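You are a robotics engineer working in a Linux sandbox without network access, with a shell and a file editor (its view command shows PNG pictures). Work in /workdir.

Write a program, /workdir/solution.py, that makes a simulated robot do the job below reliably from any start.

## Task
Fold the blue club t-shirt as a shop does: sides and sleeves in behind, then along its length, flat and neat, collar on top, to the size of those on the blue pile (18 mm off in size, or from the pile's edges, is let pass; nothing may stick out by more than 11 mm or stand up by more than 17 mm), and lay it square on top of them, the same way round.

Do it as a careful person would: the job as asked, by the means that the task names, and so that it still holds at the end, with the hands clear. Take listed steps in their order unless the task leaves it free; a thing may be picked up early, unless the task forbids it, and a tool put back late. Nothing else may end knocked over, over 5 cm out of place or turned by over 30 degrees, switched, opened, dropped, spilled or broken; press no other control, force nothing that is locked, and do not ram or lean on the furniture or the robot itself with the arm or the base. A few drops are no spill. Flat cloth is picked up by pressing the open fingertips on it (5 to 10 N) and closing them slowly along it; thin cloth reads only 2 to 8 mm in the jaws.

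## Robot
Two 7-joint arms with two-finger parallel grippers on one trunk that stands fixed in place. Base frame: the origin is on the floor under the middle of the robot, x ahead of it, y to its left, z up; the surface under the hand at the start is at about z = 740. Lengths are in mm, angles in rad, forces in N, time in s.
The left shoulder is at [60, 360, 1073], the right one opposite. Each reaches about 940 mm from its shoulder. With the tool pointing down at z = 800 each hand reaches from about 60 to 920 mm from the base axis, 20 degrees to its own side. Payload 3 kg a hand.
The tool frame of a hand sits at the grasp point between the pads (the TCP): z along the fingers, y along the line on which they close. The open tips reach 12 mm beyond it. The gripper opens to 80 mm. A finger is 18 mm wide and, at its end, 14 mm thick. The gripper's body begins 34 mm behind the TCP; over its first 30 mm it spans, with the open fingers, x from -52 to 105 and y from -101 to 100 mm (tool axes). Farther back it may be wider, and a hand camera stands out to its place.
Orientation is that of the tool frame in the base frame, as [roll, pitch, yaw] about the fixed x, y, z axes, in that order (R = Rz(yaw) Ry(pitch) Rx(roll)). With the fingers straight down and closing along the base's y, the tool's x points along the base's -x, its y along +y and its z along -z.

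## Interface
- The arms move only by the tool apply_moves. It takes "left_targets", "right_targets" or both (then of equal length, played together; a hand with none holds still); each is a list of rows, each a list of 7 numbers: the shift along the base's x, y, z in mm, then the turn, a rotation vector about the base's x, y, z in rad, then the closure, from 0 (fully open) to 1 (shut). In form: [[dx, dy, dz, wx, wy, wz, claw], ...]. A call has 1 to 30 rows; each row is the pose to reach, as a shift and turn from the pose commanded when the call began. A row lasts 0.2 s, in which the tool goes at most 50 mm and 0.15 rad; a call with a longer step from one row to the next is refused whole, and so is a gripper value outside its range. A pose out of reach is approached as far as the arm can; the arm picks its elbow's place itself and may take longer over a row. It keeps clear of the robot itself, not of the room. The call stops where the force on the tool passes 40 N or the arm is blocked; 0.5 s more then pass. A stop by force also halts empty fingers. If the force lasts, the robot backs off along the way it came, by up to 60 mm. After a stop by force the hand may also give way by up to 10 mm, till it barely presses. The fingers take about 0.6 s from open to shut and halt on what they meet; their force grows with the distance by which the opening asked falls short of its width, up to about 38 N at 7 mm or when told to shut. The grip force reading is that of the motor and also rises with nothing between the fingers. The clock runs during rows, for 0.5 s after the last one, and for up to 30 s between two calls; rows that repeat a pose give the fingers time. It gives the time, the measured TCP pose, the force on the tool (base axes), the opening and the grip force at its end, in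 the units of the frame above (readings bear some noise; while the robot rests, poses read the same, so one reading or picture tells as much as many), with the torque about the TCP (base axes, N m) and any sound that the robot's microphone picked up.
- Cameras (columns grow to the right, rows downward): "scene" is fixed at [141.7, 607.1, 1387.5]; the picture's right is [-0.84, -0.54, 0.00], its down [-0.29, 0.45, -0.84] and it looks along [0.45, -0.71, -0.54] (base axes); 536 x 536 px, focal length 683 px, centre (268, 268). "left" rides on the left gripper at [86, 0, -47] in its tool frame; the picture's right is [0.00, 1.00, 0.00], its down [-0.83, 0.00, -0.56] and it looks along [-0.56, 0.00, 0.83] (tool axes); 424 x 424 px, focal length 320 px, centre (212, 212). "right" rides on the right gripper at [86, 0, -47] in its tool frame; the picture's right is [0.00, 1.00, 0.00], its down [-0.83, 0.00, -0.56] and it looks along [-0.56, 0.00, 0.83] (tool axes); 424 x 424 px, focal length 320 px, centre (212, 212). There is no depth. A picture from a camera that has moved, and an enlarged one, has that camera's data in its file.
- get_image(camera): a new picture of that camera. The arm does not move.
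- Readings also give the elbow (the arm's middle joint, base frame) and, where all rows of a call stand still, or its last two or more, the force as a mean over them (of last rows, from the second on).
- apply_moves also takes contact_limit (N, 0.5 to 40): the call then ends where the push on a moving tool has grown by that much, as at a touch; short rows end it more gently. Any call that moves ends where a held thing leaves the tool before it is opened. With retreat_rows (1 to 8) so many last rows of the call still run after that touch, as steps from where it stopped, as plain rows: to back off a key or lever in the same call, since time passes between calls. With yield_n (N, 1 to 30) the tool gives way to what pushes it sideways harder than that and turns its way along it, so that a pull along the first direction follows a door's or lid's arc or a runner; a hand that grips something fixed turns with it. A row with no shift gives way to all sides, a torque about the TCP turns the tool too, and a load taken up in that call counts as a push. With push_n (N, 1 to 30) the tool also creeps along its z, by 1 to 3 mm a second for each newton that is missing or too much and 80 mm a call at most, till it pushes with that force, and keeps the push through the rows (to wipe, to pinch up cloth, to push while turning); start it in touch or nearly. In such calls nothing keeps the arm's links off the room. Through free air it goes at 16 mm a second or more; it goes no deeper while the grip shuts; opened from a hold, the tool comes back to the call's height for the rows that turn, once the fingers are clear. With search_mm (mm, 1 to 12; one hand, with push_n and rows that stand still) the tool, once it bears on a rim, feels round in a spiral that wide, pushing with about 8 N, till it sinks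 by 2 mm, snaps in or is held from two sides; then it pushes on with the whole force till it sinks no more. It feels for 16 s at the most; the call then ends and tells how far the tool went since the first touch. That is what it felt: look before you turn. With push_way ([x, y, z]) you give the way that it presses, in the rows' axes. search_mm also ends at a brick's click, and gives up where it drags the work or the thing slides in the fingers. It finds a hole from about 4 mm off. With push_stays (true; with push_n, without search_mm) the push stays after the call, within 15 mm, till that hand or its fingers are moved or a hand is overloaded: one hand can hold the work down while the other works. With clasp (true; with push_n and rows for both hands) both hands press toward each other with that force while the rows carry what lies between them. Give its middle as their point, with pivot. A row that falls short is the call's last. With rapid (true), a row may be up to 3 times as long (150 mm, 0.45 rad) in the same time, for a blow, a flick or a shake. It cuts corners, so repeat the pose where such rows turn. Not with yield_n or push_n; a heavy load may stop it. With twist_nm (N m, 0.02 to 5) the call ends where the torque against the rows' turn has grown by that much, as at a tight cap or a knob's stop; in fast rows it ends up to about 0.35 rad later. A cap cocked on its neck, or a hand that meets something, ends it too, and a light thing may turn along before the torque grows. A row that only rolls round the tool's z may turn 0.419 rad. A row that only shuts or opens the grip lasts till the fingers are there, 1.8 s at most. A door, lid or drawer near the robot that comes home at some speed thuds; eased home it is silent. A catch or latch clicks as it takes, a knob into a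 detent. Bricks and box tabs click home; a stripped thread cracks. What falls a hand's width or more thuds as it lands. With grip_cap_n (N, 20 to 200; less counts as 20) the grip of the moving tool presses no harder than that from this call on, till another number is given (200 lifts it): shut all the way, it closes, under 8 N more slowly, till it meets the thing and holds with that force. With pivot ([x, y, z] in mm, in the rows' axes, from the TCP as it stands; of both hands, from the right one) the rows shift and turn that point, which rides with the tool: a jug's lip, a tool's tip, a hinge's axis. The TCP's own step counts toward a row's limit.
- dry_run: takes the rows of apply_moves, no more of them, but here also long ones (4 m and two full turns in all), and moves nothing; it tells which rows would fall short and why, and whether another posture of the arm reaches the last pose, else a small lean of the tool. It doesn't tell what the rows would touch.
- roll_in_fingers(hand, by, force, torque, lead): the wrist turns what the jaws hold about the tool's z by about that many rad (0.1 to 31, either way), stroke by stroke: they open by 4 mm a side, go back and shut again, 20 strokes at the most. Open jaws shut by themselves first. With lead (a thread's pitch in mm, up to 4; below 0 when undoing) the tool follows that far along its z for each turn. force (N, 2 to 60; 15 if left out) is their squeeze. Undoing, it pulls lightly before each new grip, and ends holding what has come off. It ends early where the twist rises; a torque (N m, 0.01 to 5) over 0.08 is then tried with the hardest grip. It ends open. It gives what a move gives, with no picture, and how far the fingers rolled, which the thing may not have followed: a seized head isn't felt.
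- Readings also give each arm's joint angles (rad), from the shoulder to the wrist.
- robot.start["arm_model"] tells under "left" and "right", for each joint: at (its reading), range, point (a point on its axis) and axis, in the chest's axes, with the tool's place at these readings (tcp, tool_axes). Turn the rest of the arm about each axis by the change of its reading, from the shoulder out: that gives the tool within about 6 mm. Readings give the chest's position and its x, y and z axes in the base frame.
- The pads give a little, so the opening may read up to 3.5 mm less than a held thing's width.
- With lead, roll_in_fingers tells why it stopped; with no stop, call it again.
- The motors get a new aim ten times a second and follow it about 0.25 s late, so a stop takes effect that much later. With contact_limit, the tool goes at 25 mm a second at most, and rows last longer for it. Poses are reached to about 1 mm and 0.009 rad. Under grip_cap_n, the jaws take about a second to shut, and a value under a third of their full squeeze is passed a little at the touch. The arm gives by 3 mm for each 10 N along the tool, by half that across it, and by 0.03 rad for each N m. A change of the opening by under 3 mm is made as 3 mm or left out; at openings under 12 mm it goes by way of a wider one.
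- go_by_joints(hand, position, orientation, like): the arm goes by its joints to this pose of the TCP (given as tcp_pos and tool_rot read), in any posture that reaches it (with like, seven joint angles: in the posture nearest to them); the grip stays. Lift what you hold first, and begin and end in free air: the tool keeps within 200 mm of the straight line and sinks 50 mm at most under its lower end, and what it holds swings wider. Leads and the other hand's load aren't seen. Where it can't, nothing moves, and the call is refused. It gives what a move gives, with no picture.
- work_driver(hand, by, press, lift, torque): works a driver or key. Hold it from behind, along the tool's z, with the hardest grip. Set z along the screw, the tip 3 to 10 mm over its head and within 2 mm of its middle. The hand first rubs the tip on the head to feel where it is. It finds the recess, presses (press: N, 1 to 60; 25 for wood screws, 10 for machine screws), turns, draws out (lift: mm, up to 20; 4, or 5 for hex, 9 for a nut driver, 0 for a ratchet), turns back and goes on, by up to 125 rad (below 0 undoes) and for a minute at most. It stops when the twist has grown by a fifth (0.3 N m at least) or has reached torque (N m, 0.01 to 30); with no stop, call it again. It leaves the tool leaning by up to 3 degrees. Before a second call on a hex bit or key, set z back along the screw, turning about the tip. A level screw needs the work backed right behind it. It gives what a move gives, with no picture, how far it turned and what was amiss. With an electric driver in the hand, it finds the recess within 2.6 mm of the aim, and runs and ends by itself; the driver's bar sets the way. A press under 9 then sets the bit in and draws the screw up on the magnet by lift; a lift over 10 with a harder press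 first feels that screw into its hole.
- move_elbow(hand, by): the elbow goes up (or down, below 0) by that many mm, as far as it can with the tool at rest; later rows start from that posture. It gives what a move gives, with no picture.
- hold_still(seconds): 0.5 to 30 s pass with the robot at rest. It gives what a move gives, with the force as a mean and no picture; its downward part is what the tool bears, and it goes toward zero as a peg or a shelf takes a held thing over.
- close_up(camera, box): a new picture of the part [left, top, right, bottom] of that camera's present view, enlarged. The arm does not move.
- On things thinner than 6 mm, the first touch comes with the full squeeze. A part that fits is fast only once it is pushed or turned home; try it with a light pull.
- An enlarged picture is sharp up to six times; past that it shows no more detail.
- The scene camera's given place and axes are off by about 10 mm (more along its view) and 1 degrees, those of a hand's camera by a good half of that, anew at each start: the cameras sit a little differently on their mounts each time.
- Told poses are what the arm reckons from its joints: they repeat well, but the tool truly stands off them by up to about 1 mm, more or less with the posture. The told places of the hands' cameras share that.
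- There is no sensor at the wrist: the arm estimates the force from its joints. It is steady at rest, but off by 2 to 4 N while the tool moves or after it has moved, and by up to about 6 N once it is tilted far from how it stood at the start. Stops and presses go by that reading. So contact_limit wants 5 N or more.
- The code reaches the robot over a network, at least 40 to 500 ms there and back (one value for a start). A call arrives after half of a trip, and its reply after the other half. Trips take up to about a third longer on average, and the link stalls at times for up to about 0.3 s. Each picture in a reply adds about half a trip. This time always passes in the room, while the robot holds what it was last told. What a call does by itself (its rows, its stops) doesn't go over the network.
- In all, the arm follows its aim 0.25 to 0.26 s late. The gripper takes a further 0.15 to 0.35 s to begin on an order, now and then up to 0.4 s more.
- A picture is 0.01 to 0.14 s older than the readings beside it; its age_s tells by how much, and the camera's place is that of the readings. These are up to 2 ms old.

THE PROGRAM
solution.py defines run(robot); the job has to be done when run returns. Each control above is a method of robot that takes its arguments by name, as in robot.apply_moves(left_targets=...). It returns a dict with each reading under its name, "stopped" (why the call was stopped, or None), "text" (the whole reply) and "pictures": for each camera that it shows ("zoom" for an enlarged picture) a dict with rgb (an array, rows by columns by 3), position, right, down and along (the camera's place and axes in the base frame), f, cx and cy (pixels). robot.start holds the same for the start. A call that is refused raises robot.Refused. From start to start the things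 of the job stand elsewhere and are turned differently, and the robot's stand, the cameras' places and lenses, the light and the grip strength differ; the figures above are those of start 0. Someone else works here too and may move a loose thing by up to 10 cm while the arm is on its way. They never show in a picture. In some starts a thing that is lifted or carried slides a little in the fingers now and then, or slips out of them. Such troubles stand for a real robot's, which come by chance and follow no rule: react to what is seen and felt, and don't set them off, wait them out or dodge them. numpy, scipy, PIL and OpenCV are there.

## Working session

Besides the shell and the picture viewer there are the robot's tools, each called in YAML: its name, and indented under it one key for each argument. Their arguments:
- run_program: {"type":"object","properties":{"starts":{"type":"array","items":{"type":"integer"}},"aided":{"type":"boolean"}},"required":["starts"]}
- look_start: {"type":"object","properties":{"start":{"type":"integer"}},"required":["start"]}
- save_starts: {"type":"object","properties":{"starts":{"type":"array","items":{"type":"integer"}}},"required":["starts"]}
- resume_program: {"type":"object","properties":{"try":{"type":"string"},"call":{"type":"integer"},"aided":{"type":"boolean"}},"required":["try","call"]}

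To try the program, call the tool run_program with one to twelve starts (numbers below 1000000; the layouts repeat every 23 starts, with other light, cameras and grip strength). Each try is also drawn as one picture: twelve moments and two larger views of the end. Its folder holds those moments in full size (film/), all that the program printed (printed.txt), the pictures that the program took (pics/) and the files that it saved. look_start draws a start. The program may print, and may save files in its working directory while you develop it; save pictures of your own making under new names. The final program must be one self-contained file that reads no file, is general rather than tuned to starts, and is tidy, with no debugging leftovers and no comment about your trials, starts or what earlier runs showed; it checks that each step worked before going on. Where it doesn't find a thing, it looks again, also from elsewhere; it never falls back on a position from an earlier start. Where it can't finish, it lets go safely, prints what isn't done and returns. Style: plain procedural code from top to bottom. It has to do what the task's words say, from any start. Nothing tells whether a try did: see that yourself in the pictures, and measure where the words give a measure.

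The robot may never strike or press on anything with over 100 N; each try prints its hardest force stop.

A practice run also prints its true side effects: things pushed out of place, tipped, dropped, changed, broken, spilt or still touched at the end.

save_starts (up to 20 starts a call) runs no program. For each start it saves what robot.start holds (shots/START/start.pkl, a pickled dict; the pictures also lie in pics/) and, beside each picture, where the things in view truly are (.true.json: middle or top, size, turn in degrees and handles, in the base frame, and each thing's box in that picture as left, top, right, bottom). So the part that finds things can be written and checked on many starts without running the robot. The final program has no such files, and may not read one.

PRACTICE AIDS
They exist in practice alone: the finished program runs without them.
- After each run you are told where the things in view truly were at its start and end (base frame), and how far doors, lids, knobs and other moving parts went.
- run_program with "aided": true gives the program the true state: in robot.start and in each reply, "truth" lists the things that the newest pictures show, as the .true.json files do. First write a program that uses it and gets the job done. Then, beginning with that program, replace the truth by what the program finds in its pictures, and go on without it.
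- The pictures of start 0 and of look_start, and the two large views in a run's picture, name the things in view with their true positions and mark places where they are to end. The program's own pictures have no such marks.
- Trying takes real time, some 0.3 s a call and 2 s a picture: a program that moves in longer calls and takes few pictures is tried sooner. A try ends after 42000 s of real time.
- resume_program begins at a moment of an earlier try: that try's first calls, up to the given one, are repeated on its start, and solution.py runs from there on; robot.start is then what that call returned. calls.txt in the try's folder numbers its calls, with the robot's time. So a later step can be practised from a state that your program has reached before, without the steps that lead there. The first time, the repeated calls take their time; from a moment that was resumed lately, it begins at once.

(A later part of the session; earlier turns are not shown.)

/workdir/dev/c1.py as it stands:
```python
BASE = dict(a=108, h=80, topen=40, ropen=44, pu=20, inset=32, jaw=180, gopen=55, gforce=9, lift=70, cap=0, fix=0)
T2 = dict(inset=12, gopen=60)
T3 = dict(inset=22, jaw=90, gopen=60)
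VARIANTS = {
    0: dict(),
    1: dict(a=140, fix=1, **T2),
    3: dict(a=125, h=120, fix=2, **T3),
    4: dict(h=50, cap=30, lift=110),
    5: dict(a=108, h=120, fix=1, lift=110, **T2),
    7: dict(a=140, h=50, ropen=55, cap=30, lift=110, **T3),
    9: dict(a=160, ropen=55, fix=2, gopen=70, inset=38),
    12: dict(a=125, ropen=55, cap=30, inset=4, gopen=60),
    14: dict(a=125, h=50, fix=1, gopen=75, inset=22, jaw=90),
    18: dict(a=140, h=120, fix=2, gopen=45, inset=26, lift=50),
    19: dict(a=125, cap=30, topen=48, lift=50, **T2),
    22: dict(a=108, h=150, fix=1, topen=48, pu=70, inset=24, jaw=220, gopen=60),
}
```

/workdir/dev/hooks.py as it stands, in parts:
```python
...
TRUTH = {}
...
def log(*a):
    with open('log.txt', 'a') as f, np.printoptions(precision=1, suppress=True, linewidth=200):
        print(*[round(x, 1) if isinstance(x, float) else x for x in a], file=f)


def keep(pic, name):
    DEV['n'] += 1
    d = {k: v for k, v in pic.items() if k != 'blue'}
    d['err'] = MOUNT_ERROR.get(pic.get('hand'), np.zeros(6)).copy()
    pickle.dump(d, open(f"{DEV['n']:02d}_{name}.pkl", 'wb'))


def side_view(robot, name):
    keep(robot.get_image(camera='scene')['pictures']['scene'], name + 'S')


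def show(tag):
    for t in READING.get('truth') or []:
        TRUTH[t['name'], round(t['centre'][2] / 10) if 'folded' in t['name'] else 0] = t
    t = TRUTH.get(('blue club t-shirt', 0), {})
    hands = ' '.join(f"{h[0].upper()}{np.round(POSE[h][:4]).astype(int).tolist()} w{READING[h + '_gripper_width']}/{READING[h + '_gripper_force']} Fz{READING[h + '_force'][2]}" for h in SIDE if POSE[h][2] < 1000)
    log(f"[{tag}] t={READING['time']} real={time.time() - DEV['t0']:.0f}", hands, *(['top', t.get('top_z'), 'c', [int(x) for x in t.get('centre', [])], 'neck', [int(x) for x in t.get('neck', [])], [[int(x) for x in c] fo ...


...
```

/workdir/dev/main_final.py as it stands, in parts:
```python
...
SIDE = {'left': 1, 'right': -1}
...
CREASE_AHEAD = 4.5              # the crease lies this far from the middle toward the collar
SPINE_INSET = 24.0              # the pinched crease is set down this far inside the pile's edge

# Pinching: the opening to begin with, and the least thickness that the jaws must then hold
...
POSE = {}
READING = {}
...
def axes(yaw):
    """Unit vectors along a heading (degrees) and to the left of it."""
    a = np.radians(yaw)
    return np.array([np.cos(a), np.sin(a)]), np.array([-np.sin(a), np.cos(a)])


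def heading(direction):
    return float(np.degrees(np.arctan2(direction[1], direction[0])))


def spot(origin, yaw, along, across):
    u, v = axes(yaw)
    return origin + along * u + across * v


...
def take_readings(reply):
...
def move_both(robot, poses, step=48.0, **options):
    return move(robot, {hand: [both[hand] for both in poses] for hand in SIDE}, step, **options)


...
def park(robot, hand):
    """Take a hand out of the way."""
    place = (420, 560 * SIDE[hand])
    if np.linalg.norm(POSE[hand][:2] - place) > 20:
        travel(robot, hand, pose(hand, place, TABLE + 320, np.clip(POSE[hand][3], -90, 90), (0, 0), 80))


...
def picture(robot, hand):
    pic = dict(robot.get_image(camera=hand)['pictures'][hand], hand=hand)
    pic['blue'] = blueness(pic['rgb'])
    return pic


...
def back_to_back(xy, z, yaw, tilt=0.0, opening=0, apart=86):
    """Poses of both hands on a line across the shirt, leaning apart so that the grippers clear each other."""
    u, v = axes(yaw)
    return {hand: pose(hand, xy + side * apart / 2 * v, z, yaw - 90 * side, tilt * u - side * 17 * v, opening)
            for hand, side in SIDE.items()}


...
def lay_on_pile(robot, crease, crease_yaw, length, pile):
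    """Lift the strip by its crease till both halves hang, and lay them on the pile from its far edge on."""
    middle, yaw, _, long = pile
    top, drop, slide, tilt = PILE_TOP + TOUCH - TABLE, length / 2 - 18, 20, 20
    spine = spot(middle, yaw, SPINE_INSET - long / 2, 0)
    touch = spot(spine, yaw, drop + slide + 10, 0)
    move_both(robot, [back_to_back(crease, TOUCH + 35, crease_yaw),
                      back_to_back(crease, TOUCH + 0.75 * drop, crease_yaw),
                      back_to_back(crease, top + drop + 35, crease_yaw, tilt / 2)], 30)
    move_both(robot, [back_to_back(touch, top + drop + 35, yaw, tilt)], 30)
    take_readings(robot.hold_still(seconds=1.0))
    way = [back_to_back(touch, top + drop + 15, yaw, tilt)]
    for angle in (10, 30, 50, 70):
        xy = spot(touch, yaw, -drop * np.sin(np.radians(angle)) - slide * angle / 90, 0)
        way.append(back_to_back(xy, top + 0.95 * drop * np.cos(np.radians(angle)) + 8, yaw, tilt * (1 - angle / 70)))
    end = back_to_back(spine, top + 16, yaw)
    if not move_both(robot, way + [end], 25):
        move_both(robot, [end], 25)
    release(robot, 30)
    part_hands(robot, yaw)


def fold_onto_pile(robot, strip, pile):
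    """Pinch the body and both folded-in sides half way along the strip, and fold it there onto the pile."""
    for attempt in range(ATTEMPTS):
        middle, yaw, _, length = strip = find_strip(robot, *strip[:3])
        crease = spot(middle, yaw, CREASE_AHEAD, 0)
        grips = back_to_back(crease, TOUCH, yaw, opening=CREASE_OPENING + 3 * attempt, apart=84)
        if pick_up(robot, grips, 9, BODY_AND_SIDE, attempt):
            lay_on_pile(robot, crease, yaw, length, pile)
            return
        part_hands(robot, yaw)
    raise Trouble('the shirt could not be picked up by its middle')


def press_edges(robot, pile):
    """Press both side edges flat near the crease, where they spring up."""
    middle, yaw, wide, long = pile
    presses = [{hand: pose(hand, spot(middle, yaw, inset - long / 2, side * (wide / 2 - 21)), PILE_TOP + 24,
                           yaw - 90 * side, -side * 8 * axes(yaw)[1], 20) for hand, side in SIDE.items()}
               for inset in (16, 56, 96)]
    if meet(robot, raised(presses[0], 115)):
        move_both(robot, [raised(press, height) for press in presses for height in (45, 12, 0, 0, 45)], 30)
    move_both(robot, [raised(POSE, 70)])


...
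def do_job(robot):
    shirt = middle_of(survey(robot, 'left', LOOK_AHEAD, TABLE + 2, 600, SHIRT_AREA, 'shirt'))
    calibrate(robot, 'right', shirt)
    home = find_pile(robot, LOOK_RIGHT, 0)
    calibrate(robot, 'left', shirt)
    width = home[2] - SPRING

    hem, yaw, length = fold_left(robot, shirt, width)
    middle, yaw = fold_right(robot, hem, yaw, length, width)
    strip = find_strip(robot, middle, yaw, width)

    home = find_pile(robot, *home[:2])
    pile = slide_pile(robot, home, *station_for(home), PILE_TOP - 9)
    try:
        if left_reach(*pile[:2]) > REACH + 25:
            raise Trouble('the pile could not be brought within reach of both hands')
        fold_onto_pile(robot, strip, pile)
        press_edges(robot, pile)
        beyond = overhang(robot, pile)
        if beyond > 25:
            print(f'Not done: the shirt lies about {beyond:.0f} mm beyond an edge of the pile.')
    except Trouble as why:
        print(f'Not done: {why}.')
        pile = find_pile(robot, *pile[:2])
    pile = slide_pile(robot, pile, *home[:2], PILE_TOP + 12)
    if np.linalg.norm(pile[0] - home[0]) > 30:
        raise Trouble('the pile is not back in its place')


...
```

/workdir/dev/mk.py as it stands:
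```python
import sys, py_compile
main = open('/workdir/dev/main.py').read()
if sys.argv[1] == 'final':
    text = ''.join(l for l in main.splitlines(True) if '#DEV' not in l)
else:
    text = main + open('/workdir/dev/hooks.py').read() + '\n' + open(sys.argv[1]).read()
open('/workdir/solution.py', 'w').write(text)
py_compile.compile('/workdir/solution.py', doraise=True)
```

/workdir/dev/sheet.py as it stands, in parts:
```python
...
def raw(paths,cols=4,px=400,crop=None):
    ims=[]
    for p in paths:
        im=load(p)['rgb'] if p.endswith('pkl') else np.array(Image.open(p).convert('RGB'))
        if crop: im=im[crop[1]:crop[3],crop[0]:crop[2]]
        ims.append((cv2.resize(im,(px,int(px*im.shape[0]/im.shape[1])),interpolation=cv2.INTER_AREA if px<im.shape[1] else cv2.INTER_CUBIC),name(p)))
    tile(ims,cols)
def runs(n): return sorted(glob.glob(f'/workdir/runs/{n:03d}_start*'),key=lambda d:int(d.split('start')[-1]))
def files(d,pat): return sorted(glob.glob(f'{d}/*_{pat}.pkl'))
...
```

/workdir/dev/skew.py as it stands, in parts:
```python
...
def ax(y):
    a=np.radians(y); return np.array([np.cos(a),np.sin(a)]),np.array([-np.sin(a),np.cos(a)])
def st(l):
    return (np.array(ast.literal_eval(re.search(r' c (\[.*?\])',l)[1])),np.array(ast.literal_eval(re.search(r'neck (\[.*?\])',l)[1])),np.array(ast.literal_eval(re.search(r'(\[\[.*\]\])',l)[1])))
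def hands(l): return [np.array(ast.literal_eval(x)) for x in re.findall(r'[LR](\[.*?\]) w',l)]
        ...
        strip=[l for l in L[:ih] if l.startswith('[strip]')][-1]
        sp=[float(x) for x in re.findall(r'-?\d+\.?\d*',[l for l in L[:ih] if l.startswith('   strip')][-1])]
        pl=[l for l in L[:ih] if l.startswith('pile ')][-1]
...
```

View /tmp/m.png

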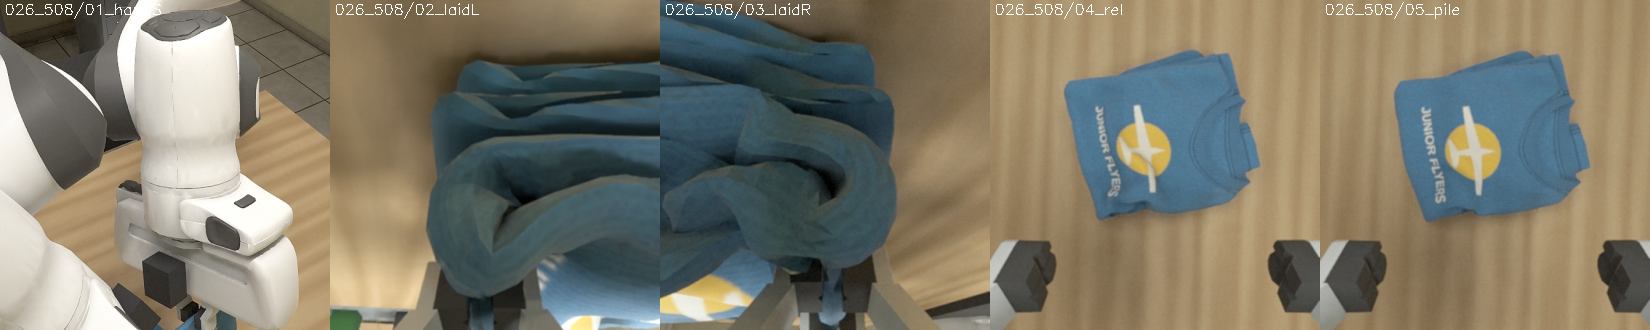

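```bash
cd /workdir/runs; for d in 011_start*; do if head -1 $d/log.txt | grep -q "'cap': 30"; then echo $d; grep -E '^\[' $d/log.txt | grep -o '^\[[a-z0-9 ]*\]\|w[0-9.]*/[0-9.]*' | tr '\n' ' '; echo; fi; done; grep -n "cap" ../dev/c1.py ../dev/p*.py ../dev/e*.py ../dev/main_c3.py | cut -c1-200; grep -n "firm" ../dev/main_c7.py ../dev/main_c6.py | cut -c1-220
```

```text
011_start12
[start] w80.1/0.1 [flat] [pinched] w3.6/26.1 w3.9/25.6 [top] w3.6/25.6 w3.9/26.3 [laid] w3.6/26.1 w3.9/26.7 [released] w21.6/0.0 w21.8/0.1 [pinched] w3.9/26.8 w3.6/26.6 [top] w3.9/27.5 w3.6/26.9 [laid] w3.9/26.8 w3.6/26.9 [released] w21.8/0.1 w21.6/0.0 [strip] [pinched] w5.3/24.1 w4.5/23.8 [tucked] w5.3/24.0 w4.2/23.1 [released] w22.4/0.0 w22.4/0.1 [tucked] [pinched] w9.2/26.9 w10.9/24.3 [mid] w9.0/27.8 w9.5/22.8 [rolled] w9.0/27.4 w9.5/22.7 [released] w22.1/0.2 w22.4/0.0 [bundle] [pinched] w3.6/25.5 [tow] w3.6/26.1 [tow] w3.6/26.1 [tow] w3.6/25.5 [tow] w3.6/26.2 [released] w60.2/0.1 [placed] [end] w78.7/0.1 
011_start19
[start] [flat] [pinched] w4.2/8.4 w3.8/28.6 [top] w4.2/8.5 w3.8/29.2 [laid] w4.2/8.3 w3.8/28.7 [released] w22.2/0.1 w21.8/0.0 [pinched] w3.8/28.7 w3.8/28.8 [top] w3.8/28.8 w3.8/29.2 [laid] w3.8/29.2 w3.8/29.2 [released] w21.8/0.0 w21.8/0.0 [strip] [pinched] w7.8/19.8 w6.8/21.7 [tucked] w7.5/18.7 w6.8/21.4 [released] w22.5/0.0 w21.8/0.1 [tucked] [pinched] w7.0/16.7 w7.5/5.7 [mid] w6.8/16.2 w7.0/4.0 [rolled] w6.8/16.9 w7.0/4.4 [released] w21.8/0.1 w22.0/0.1 [bundle] [pinched] w6.0/10.3 [tow] w5.0/28.6 [tow] w5.0/28.7 [tow] w5.0/28.6 [tow] w5.0/29.2 [released] w59.5/0.0 
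011_start4
[start] w80.1/0.1 [flat] [pinched] w3.9/23.8 w4.2/23.7 [top] w3.9/23.8 w4.2/23.8 [laid] w3.7/24.6 w4.2/24.3 [released] w21.8/0.1 w22.3/0.0 [pinched] w3.9/5.9 w4.1/24.1 [top] w3.7/5.4 w4.1/24.1 [laid] w3.7/5.9 w4.1/23.8 [released] w21.8/0.0 w21.9/0.1 [strip] [pinched] w5.3/24.1 w8.2/12.4 [tucked] w5.3/23.8 w8.0/11.7 [released] w22.3/0.1 w21.9/0.1 [tucked] [pinched] w8.3/4.9 w7.7/16.6 [mid] w7.7/3.2 w7.5/16.5 [rolled] w8.5/5.1 w7.8/16.6 [released] w22.3/0.1 w21.6/0.0 [bundle] [pinched] w7.5/6.8 [tow] w7.1/5.9 [tow] w7.1/5.7 [tow] w7.1/5.9 [tow] w7.1/5.9 [released] w54.7/0.0 [placed] [end] w79.7/0.0 
011_start7
[start] [flat] [pinched] w3.2/33.2 w3.6/34.3 [top] w3.2/33.6 w3.6/34.1 [laid] w3.2/34.5 w3.6/33.8 [released] w22.4/0.2 w21.6/0.0 [pinched] w2.8/33.2 w2.4/28.8 [top] w2.8/33.5 w2.4/28.0 [laid] w2.8/34.0 w2.4/27.8 [released] w22.0/0.1 w22.4/0.1 [strip] [pinched] w6.4/29.0 w6.4/29.0 [tucked] w6.4/29.6 w6.4/29.2 [released] w22.0/0.1 w21.6/0.0 [tucked] [pinched] w11.2/27.7 w12.8/24.5 [mid] w10.4/26.5 w12.4/23.5 [rolled] w11.2/27.7 w12.4/24.4 [released] w21.6/0.6 w22.0/0.6 [bundle] [pinched] w6.8/28.3 [tow] w6.8/28.1 [tow] w6.8/28.1 [tow] w6.8/27.9 [tow] w6.8/28.3 [released] w60.0/0.0 [placed] [end] w78.0/0.1 
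../dev/c1.py:1:BASE = dict(a=108, h=80, topen=40, ropen=44, pu=20, inset=32, jaw=180, gopen=55, gforce=9, lift=70, cap=0, fix=0)
../dev/c1.py:8:    4: dict(h=50, cap=30, lift=110),
../dev/c1.py:10:    7: dict(a=140, h=50, ropen=55, cap=30, lift=110, **T3),
../dev/c1.py:12:    12: dict(a=125, ropen=55, cap=30, inset=4, gopen=60),
../dev/c1.py:15:    19: dict(a=125, cap=30, topen=48, lift=50, **T2),
../dev/main_c3.py:341:        move(robot, {hand: [pose(hand)] for hand in places}, grip_cap_n=GRIP_CAPS[0])
../dev/main_c7.py:369:        if all(READING[hand + '_gripper_force'] > V['firm'] for hand in SIDE):
```

```bash
cd /workdir/dev; cat pin.py | head -70; ls ../runs/005_start*/ | head -20; cat ../runs/005_start0/log.txt 2>/dev/null | cut -c1-200 | head -40
```

```text
import re,glob,sys
for n in sys.argv[1:]:
  for d in sorted(glob.glob(f'/workdir/runs/{n}_start*'),key=lambda d:int(d.split('start')[-1])):
    try: L=open(d+'/log.txt').read().split('\n')
    except: continue
    out=[]
    for i,l in enumerate(L):
        if l.startswith('[top]'):
            w=re.findall(r'w([\d.]+)/([\d.]+)',l); c=re.search(r' c \[(-?\d+), (-?\d+), (-?\d+)\]',l)
            rel=next((x for x in L[i:] if x.startswith('[released]')),'')
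            t=re.search(r'top ([\d.]+)',rel)
            out.append(f"L{w[0][0]}/{w[0][1]:>4} R{w[1][0]}/{w[1][1]:>4} cz{c.group(3) if c else '-'} top{t.group(1) if t else '-'}")
    print(d.split('/')[-1], ' | '.join(out))
../runs/005_start29/:
calls.txt
film
film.png
pics
printed.txt
solution.py

../runs/005_start52/:
calls.txt
film
film.png
pics
printed.txt
solution.py

../runs/005_start6/:
calls.txt
film
film.png
```

```bash
cd /workdir/runs; python - <<'E'
import glob,re
for d in sorted(glob.glob('01[5-9]_start*')+glob.glob('02[0-4]_start*')):
    try: L=open(d+'/log.txt').read().split('\n')
    except: continue
    s=[k for k,l in enumerate(L) if l.startswith('[strip]')]
    if not s: continue
    P=[l for l in L[s[0]:] if l.startswith('[pinched]')]
    h=[k for k,l in enumerate(L) if l.startswith('[hang]')]
    P=[l for l in L[s[0]:(h[0] if h else None)] if l.startswith('[pinched]')]
    A=[l for l in L[:s[0]] if l.startswith('[pinched]')]
    if len(P)>1 or len(A)>2:
        print(d,re.findall(r"'firm': \d+",L[0]),'sides',[re.findall(r'w([\d.]+/[\d.]+)',l) for l in A],'crease',[re.findall(r'w([\d.]+/[\d.]+)',l) for l in P])
E
sed -n 355,385p ../dev/main_c7.py
```

```text
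016_start0 [] sides [['4.2/11.8', '4.2/10.2'], ['3.6/36.3', '3.8/31.6']] crease [['45.6/0.1', '43.2/0.1'], ['52.2/0.1', '52.2/0.2'], ['60.0/0.1', '59.6/0.0']]
016_start2 [] sides [['3.8/22.6', '4.0/22.9'], ['4.0/22.7', '2.5/22.6']] crease [['7.0/19.5', '3.4/22.8'], ['7.2/18.9', '8.6/8.6']]
018_start303 ["'firm': 5"] sides [['3.4/37.5', '4.3/9.6'], ['4.6/9.9', '4.6/11.2']] crease [['4.2/36.9', '6.9/23.0'], ['5.1/25.8', '6.7/23.3']]
018_start304 ["'firm': 18"] sides [['3.5/25.5', '4.7/7.3'], ['3.9/25.3', '3.1/3.6']] crease [['3.1/25.5', '6.6/3.8'], ['6.6/9.7', '3.9/9.3'], ['8.6/20.0', '5.1/5.6']]
018_start307 ["'firm': 5"] sides [['4.4/9.5', '3.4/40.3'], ['4.6/11.2', '4.4/13.5']] crease [['6.6/32.5', '7.7/4.5'], ['6.1/34.0', '5.7/37.2']]
021_start333 [] sides [['3.3/41.9', '3.9/12.9'], ['4.5/13.3', '3.6/11.8']] crease [['4.5/41.8', '7.2/9.3'], ['6.0/29.2', '5.7/28.0']]
022_start411 [] sides [['4.3/10.6', '3.6/36.4'], ['4.6/11.9', '2.6/10.9']] crease [['3.3/35.9', '3.6/35.7'], ['7.6/27.1', '4.6/23.5'], ['8.6/18.6', '4.3/35.7'], ['8.6/13.5', '5.9/7.3']]
024_start416 [] sides [['3.7/35.8', '3.7/15.1'], ['3.1/36.5', '2.5/10.6'], ['3.4/36.3', '3.4/36.0']] crease [['7.4/9.0', '7.8/11.9']]
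    if any(np.linalg.norm(POSE[hand][:3] - goals[hand][:3]) > 120 for hand in SIDE):
        for hand in sorted(SIDE, key=lambda h: SIDE[h] * POSE[h][1]):
            travel(robot, hand, goals[hand] + np.r_[SIDE[hand] * apart, np.zeros(5)])
    return move_both(robot, [goals])


def pinch(robot, poses, force):
    """Press the open tips of both hands on the cloth and close them; tell the thinner of the two grips."""
    if not (meet(robot, raised(poses, 110)) and move_both(robot, [raised(poses, 20)])):
        raise Trouble('the hands could not reach the shirt')
    move_both(robot, [raised(poses, 2)], 10, contact_limit=6)
    move(robot, {hand: [pose(hand)] * 3 + [pose(hand, opening=0)] for hand in SIDE}, push_n=force, push_way=[0, 0, -1])
    show('pinched')  #DEV
    for _ in range(2):
        if all(READING[hand + '_gripper_force'] > V['firm'] for hand in SIDE):
            break
        GRIP_CAPS.reverse()
        move(robot, {hand: [pose(hand)] for hand in SIDE}, grip_cap_n=GRIP_CAPS[0])
        show('fixed')  #DEV
    return thinnest_grip()


def release(robot, opening):
    move(robot, {hand: [pose(hand, opening=opening), pose(hand, z=POSE[hand][2] + 3, opening=opening)] for hand in SIDE})
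    move_both(robot, [raised(POSE, 40), raised(POSE, 110)], 36)
    show('released')  #DEV


def fold_side(robot, line, goal, side):
    """Lift the shirt by a fold line, let the side hang, and lay the line down at the goal with the side behind.
```

```bash
cd /workdir/dev; cat > r2.py <<'E'
VARIANTS = [dict()]
def rel(tag):
    show(tag)
    t = TRUTH['blue club t-shirt', 0]
    c = (POSE['left'][:3] + POSE['right'][:3]) / 2
    u, v = axes(heading(POSE['left'][:2] - POSE['right'][:2]) - 90)
    f = lambda p: [int((np.array(p[:2]) - c[:2]) @ u), int((np.array(p[:2]) - c[:2]) @ v), int(p[2] - c[2])]
    log('    rel', 'c', f(t['centre']), 'neck', f(t['neck']), [f(p) for p in t['own_corners']], [READING[h + '_gripper_width'] for h in SIDE], [READING[h + '_gripper_force'] for h in SIDE])
def run(robot):
    take_readings(robot.start)
    for h in SIDE: POSE[h][6] = 1.0
    rel('resumed')
    touch = (POSE['left'][:2] + POSE['right'][:2]) / 2
    yaw = heading(POSE['left'][:2] - POSE['right'][:2]) - 90
    z = POSE['left'][2]
    at = np.array([600.0, 60.0])
    move_both(robot, [back_to_back(at, z, yaw, 0)], 40); rel('in view')
    side_view(robot, 'a')
    keep(picture(robot, 'left'), 'aL'); keep(picture(robot, 'right'), 'aR')
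    move_both(robot, [back_to_back(at, z + dz, yaw, 0) for dz in (45, 0, 45, 0, 45, 0, 0, 0, 0)], 48); rel('bounced')
    move_both(robot, [back_to_back(spot(at, yaw, du, 0), z, yaw, 0) for du in (30, 0, 30, 0, 0, 0, 0, 0, 0, 0)], 48); rel('swung')
    move_both(robot, [back_to_back(at, z, yaw + 65, 0)], 40); rel('turned')
    side_view(robot, 'b')
E
python mk.py r2.py
```

```text
(no output)
```

resume_program:
  try: "025_start508"
  call: 97
  aided: true

```text
start 508: the program ran to its end; ended at 215 s after 8 calls; force stops 0; side effects: club pile was pushed out of place; club tee is still touched; picture: runs/027_start508/film.png
truly, at the start (base frame, mm): blue club t-shirt middle [510.0, 38.0, 742.0], its own corners (two of the hem, then the upper outer ends) [[241.0, 207.0, 742.0], [260.0, -157.0, 743.0], [651.0, -229.0, 743.0], [623.0, 319.0, 743.0]], the middle of its top edge [734.0, 50.0, 742.0], 100% lying open; folded blue t-shirt middle [714.0, -428.0, 771.0], turned -90.0 degrees; folded blue t-shirt middle [723.0, -425.0, 750.0], turned -93.0 degrees
truly, at the end (base frame, mm): blue club t-shirt middle [603.0, 62.0, 948.0], its own corners (two of the hem, then the upper outer ends) [[571.0, 67.0, 811.0], [611.0, 29.0, 812.0], [571.0, 91.0, 903.0], [554.0, 69.0, 892.0]], the middle of its top edge [643.0, 80.0, 845.0], 9% lying open; folded blue t-shirt middle [651.0, -125.0, 771.0], turned -74.0 degrees; folded blue t-shirt middle [663.0, -121.0, 750.0], turned -74.0 degrees
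```

```bash
cd /workdir/dev; python mk.py final; grep -v '^\[' ../runs/027_start508/log.txt | cut -c1-260; python - <<'E'
from sheet import *
d='/workdir/runs/027_start508'
raw(files(d,'?S')+files(d,'a[LR]'),4,400)
E
```

```text
    rel c [11, -5, -107] neck [40, -49, -202] [[14, 17, -245], [-8, -16, -246], [35, 40, -146], [6, 35, -164]] [8.0, 6.4] [7.3, 31.5]
    rel c [2, -7, -108] neck [39, -50, -206] [[0, 21, -246], [-27, -24, -245], [25, 36, -152], [-5, 35, -166]] [8.0, 6.4] [6.7, 31.9]
    rel c [2, -5, -109] neck [31, -46, -208] [[0, 23, -246], [-25, -20, -247], [24, 38, -152], [0, 36, -167]] [8.0, 6.4] [6.9, 31.7]
    rel c [3, -5, -109] neck [30, -47, -208] [[3, 22, -246], [-22, -21, -247], [26, 33, -154], [2, 41, -167]] [8.0, 6.4] [6.8, 31.5]
    rel c [2, -2, -110] neck [23, -39, -212] [[-2, 26, -247], [-28, -16, -246], [25, 33, -155], [0, 46, -166]] [7.6, 6.0] [5.4, 29.4]
```

View /tmp/m.png

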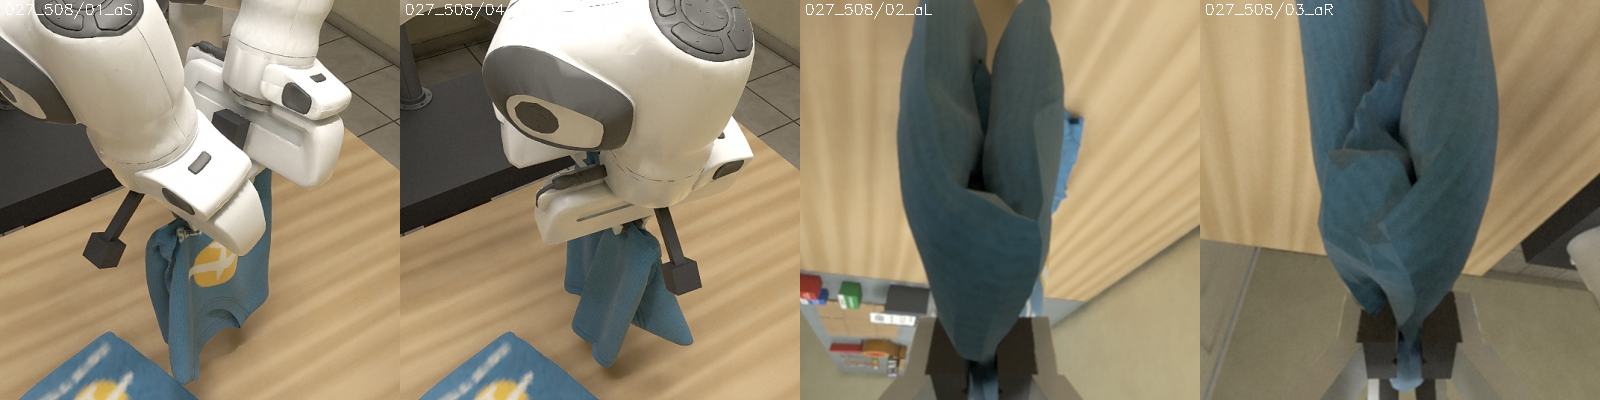

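```bash
cd /workdir/dev; python - <<'E'
import re,ast,numpy as np
from sheet import runs
exec(open('skew.py').read().split('R=[]')[0])
R=[];H=[]
for n in (21,22,24):
    for d in runs(n):
        L=open(d+'/log.txt').read().split('\n')
        l=[x for x in L if x.startswith('   placed')]
        if not l: continue
        r=[float(x) for x in re.findall(r'-?\d+\.?\d*',l[-1])]
        ih=[k for k,x in enumerate(L) if x.startswith('[hang]')][0]
        pl=[x for x in L[:ih] if x.startswith('pile ')][-1]
        P=ast.literal_eval(pl[pl.index('[(['):])[0]; pc=np.array(P[0][:2]); py=P[1]; u,v=ax(py)
        m=[float(x) for x in re.findall(r'-?\d+\.?\d*',pl)[:3]]
        st_=np.linspace(-r[4]/2+8,r[4]/2-35,9); bu,bv=ax(r[2]); c=np.array(r[:2])
        Lp=c+st_[:,None]*bu+np.array(r[5:14])[:,None]*bv; Rp=c+st_[:,None]*bu-np.array(r[14:23])[:,None]*bv
        R.append([(np.array(m[:2])-pc)@u,(np.array(m[:2])-pc)@v,m[2]-py,(c-pc)@u,(c-pc)@v,r[2]-py,(Lp[1]-pc)@v,(Rp[1]-pc)@v,((Lp-pc)@v).max(),((Rp-pc)@v).min()])
        laid=[x for x in L[ih:] if x.startswith('[laid]')][0]; hh=hands(laid); 
        ch,nh,Ch=st(L[ih]); H.append([d[-3:],int((nh[:2]-pc)@v),*((Ch[2:,:2]-pc)@v).astype(int).tolist()])
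R=np.array(R); print('pile u v yaw | bundle u v yaw | crease L R | max L R'); print(R.mean(0).round(1)); print(R.std(0).round(1)); print(H)
E
ls ../runs/*/*sstrip* 2>/dev/null | head -3; ls ../runs/*/ | grep pkl | sed 's/^[0-9]*_//' | sort | uniq -c | sort -rn | awk '{printf "%s:%s ",$2,$1}'
```

```text
pile u v yaw | bundle u v yaw | crease L R | max L R
[  -1.    -2.1    0.2   -1.6   -4.1   -0.6   97.1 -102.2  103.  -111.2]
[0.6 0.8 0.4 6.1 3.1 1.8 4.2 3.5 5.8 4.7]
[['312', -8, 52, 10], ['313', -12, 49, 0], ['314', -9, 55, 4], ['315', -7, 34, 5], ['316', -6, 46, 23], ['317', -3, 51, 14], ['318', 0, 36, 4], ['319', 0, 47, 20], ['320', -7, 53, 7], ['321', -4, 54, 9], ['322', -6, 63, 17], ['333', -3, 43, 8], ['400', 7, 60, -8], ['401', -10, 56, 8], ['402', -3, 57, 14], ['403', -10, 63, 11], ['404', -4, 51, -37], ['405', -19, 59, 0], ['406', -5, 38, -19], ['407', -6, 53, 29], ['408', -9, 43, -26], ['409', -13, 53, 2], ['410', -4, 50, -2], ['411', 1, 35, -13], ['412', -32, 48, 16], ['413', -9, 36, -8], ['414', -4, 43, -30], ['415', 7, 53, 39], ['416', -8, 28, 24], ['417', -5, 59, 29], ['418', -5, 60, -22], ['419', -4, 39, 21], ['420', -7, 54, 22], ['421', -10, 29, 6], ['422', -10, 49, 20], ['423', -9, 60, 17]]
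shirt.pkl:804 pile.pkl:597 near.pkl:307 splaced.pkl:295 tent.pkl:233 tow.pkl:122 hangS.pkl:67 towS.pkl:52 stopS.pkl:36 placed.pkl:36 grip.pkl:30 side.pkl:29 spatted.pkl:25 shome.pkl:25 sb.pkl:25 bundle.pkl:23 sagain.pkl:20 o3.pkl:13 o2.pkl:11 o1.pkl:11 f3_top.pkl:11 f3_laid.pkl:11 f2_top.pkl:11 f2_laidR.pkl:11 f2_laid.pkl:11 f1_top.pkl:11 f1_laidR.pkl:11 f1_laid.pkl:11 tucktopS.pkl:10 truth2.pkl:10 truth.pkl:10 state.pkl:10 rollmidS.pkl:10 r3.pkl:10 r2.pkl:10 r1.pkl:10 r0.pkl:10 p4.pkl:10 p3.pkl:10 p2.pkl:10 p1.pkl:10 p0z.pkl:10 p0.pkl:10 l3.pkl:10 l2.pkl:10 l1.pkl:10 l0.pkl:10 hangR.pkl:8 patted.pkl:5 home.pkl:5 again.pkl:4 tucked.pkl:2 o4.pkl:2 mid.pkl:2 laid.pkl:2 rel.pkl:1 laidR.pkl:1 laidL.pkl:1 bS.pkl:1 aS.pkl:1 aR.pkl:1 aL.pkl:1 S2.pkl:1 S1.pkl:1 R0.pkl:1 L2.pkl:1 L1.pkl:1 L0.pkl:1 
```

```bash
cd /workdir/dev; cp main.py main_c9b.py; python - <<'E'
s=open('main.py').read()
def rep(a,b):
    global s
    assert s.count(a)==1,(a,s.count(a)); s=s.replace(a,b)
rep("""SPINE_INSET = 24.0              # the pinched crease is set down this far inside the pile's edge
""","""CREASE_TURN = -0.6              # degrees off square, against the drift of the collar half to the right
SPINE_INSET = 24.0              # the pinched crease is set down this far inside the pile's edge
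SPINE_LEFT = 3.0                # and this far to the left of its middle
""")
rep("spine = spot(middle, yaw, SPINE_INSET - long / 2, 0)","spine = spot(middle, yaw, SPINE_INSET - long / 2, SPINE_LEFT)")
rep("""        crease = spot(middle, yaw, CREASE_AHEAD, 0)
""","""        crease, yaw = spot(middle, yaw, CREASE_AHEAD, 0), yaw + CREASE_TURN
""")
rep("""    middle, yaw, wide, long = pile
    presses = [""","""    middle, yaw, wide, long = pile
    middle = spot(middle, yaw, 0, SPINE_LEFT)
    presses = [""")
rep("""        print(f'Not done: {why}.')
    for hand in SIDE:
        park(robot, hand)""","""        print(f'Not done: {why}.')
        for hand in SIDE:
            park(robot, hand)""")
open('main.py','w').write(s)
E
python mk.py final; diff main_final.py ../solution.py; awk 'length>120' ../solution.py | wc -l; timeout 500 python fake.py 3 | tail -5; cp ../solution.py main_final.py; md5sum ../solution.py
```

```text
39a40
> CREASE_TURN = -0.6              # degrees off square, against the drift of the collar half to the right
40a42
> SPINE_LEFT = 3.0                # and this far to the left of its middle
581c583
<     spine = spot(middle, yaw, SPINE_INSET - long / 2, 0)
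---
>     spine = spot(middle, yaw, SPINE_INSET - long / 2, SPINE_LEFT)
603c605
<         crease = spot(middle, yaw, CREASE_AHEAD, 0)
---
>         crease, yaw = spot(middle, yaw, CREASE_AHEAD, 0), yaw + CREASE_TURN
614a617
>     middle = spot(middle, yaw, 0, SPINE_LEFT)
668,669c671,672
<     for hand in SIDE:
<         park(robot, hand)
---
>         for hand in SIDE:
>             park(robot, hand)
0
end
75342b1401b32dd55d6135dcb2b2ab6c  ../solution.py
```

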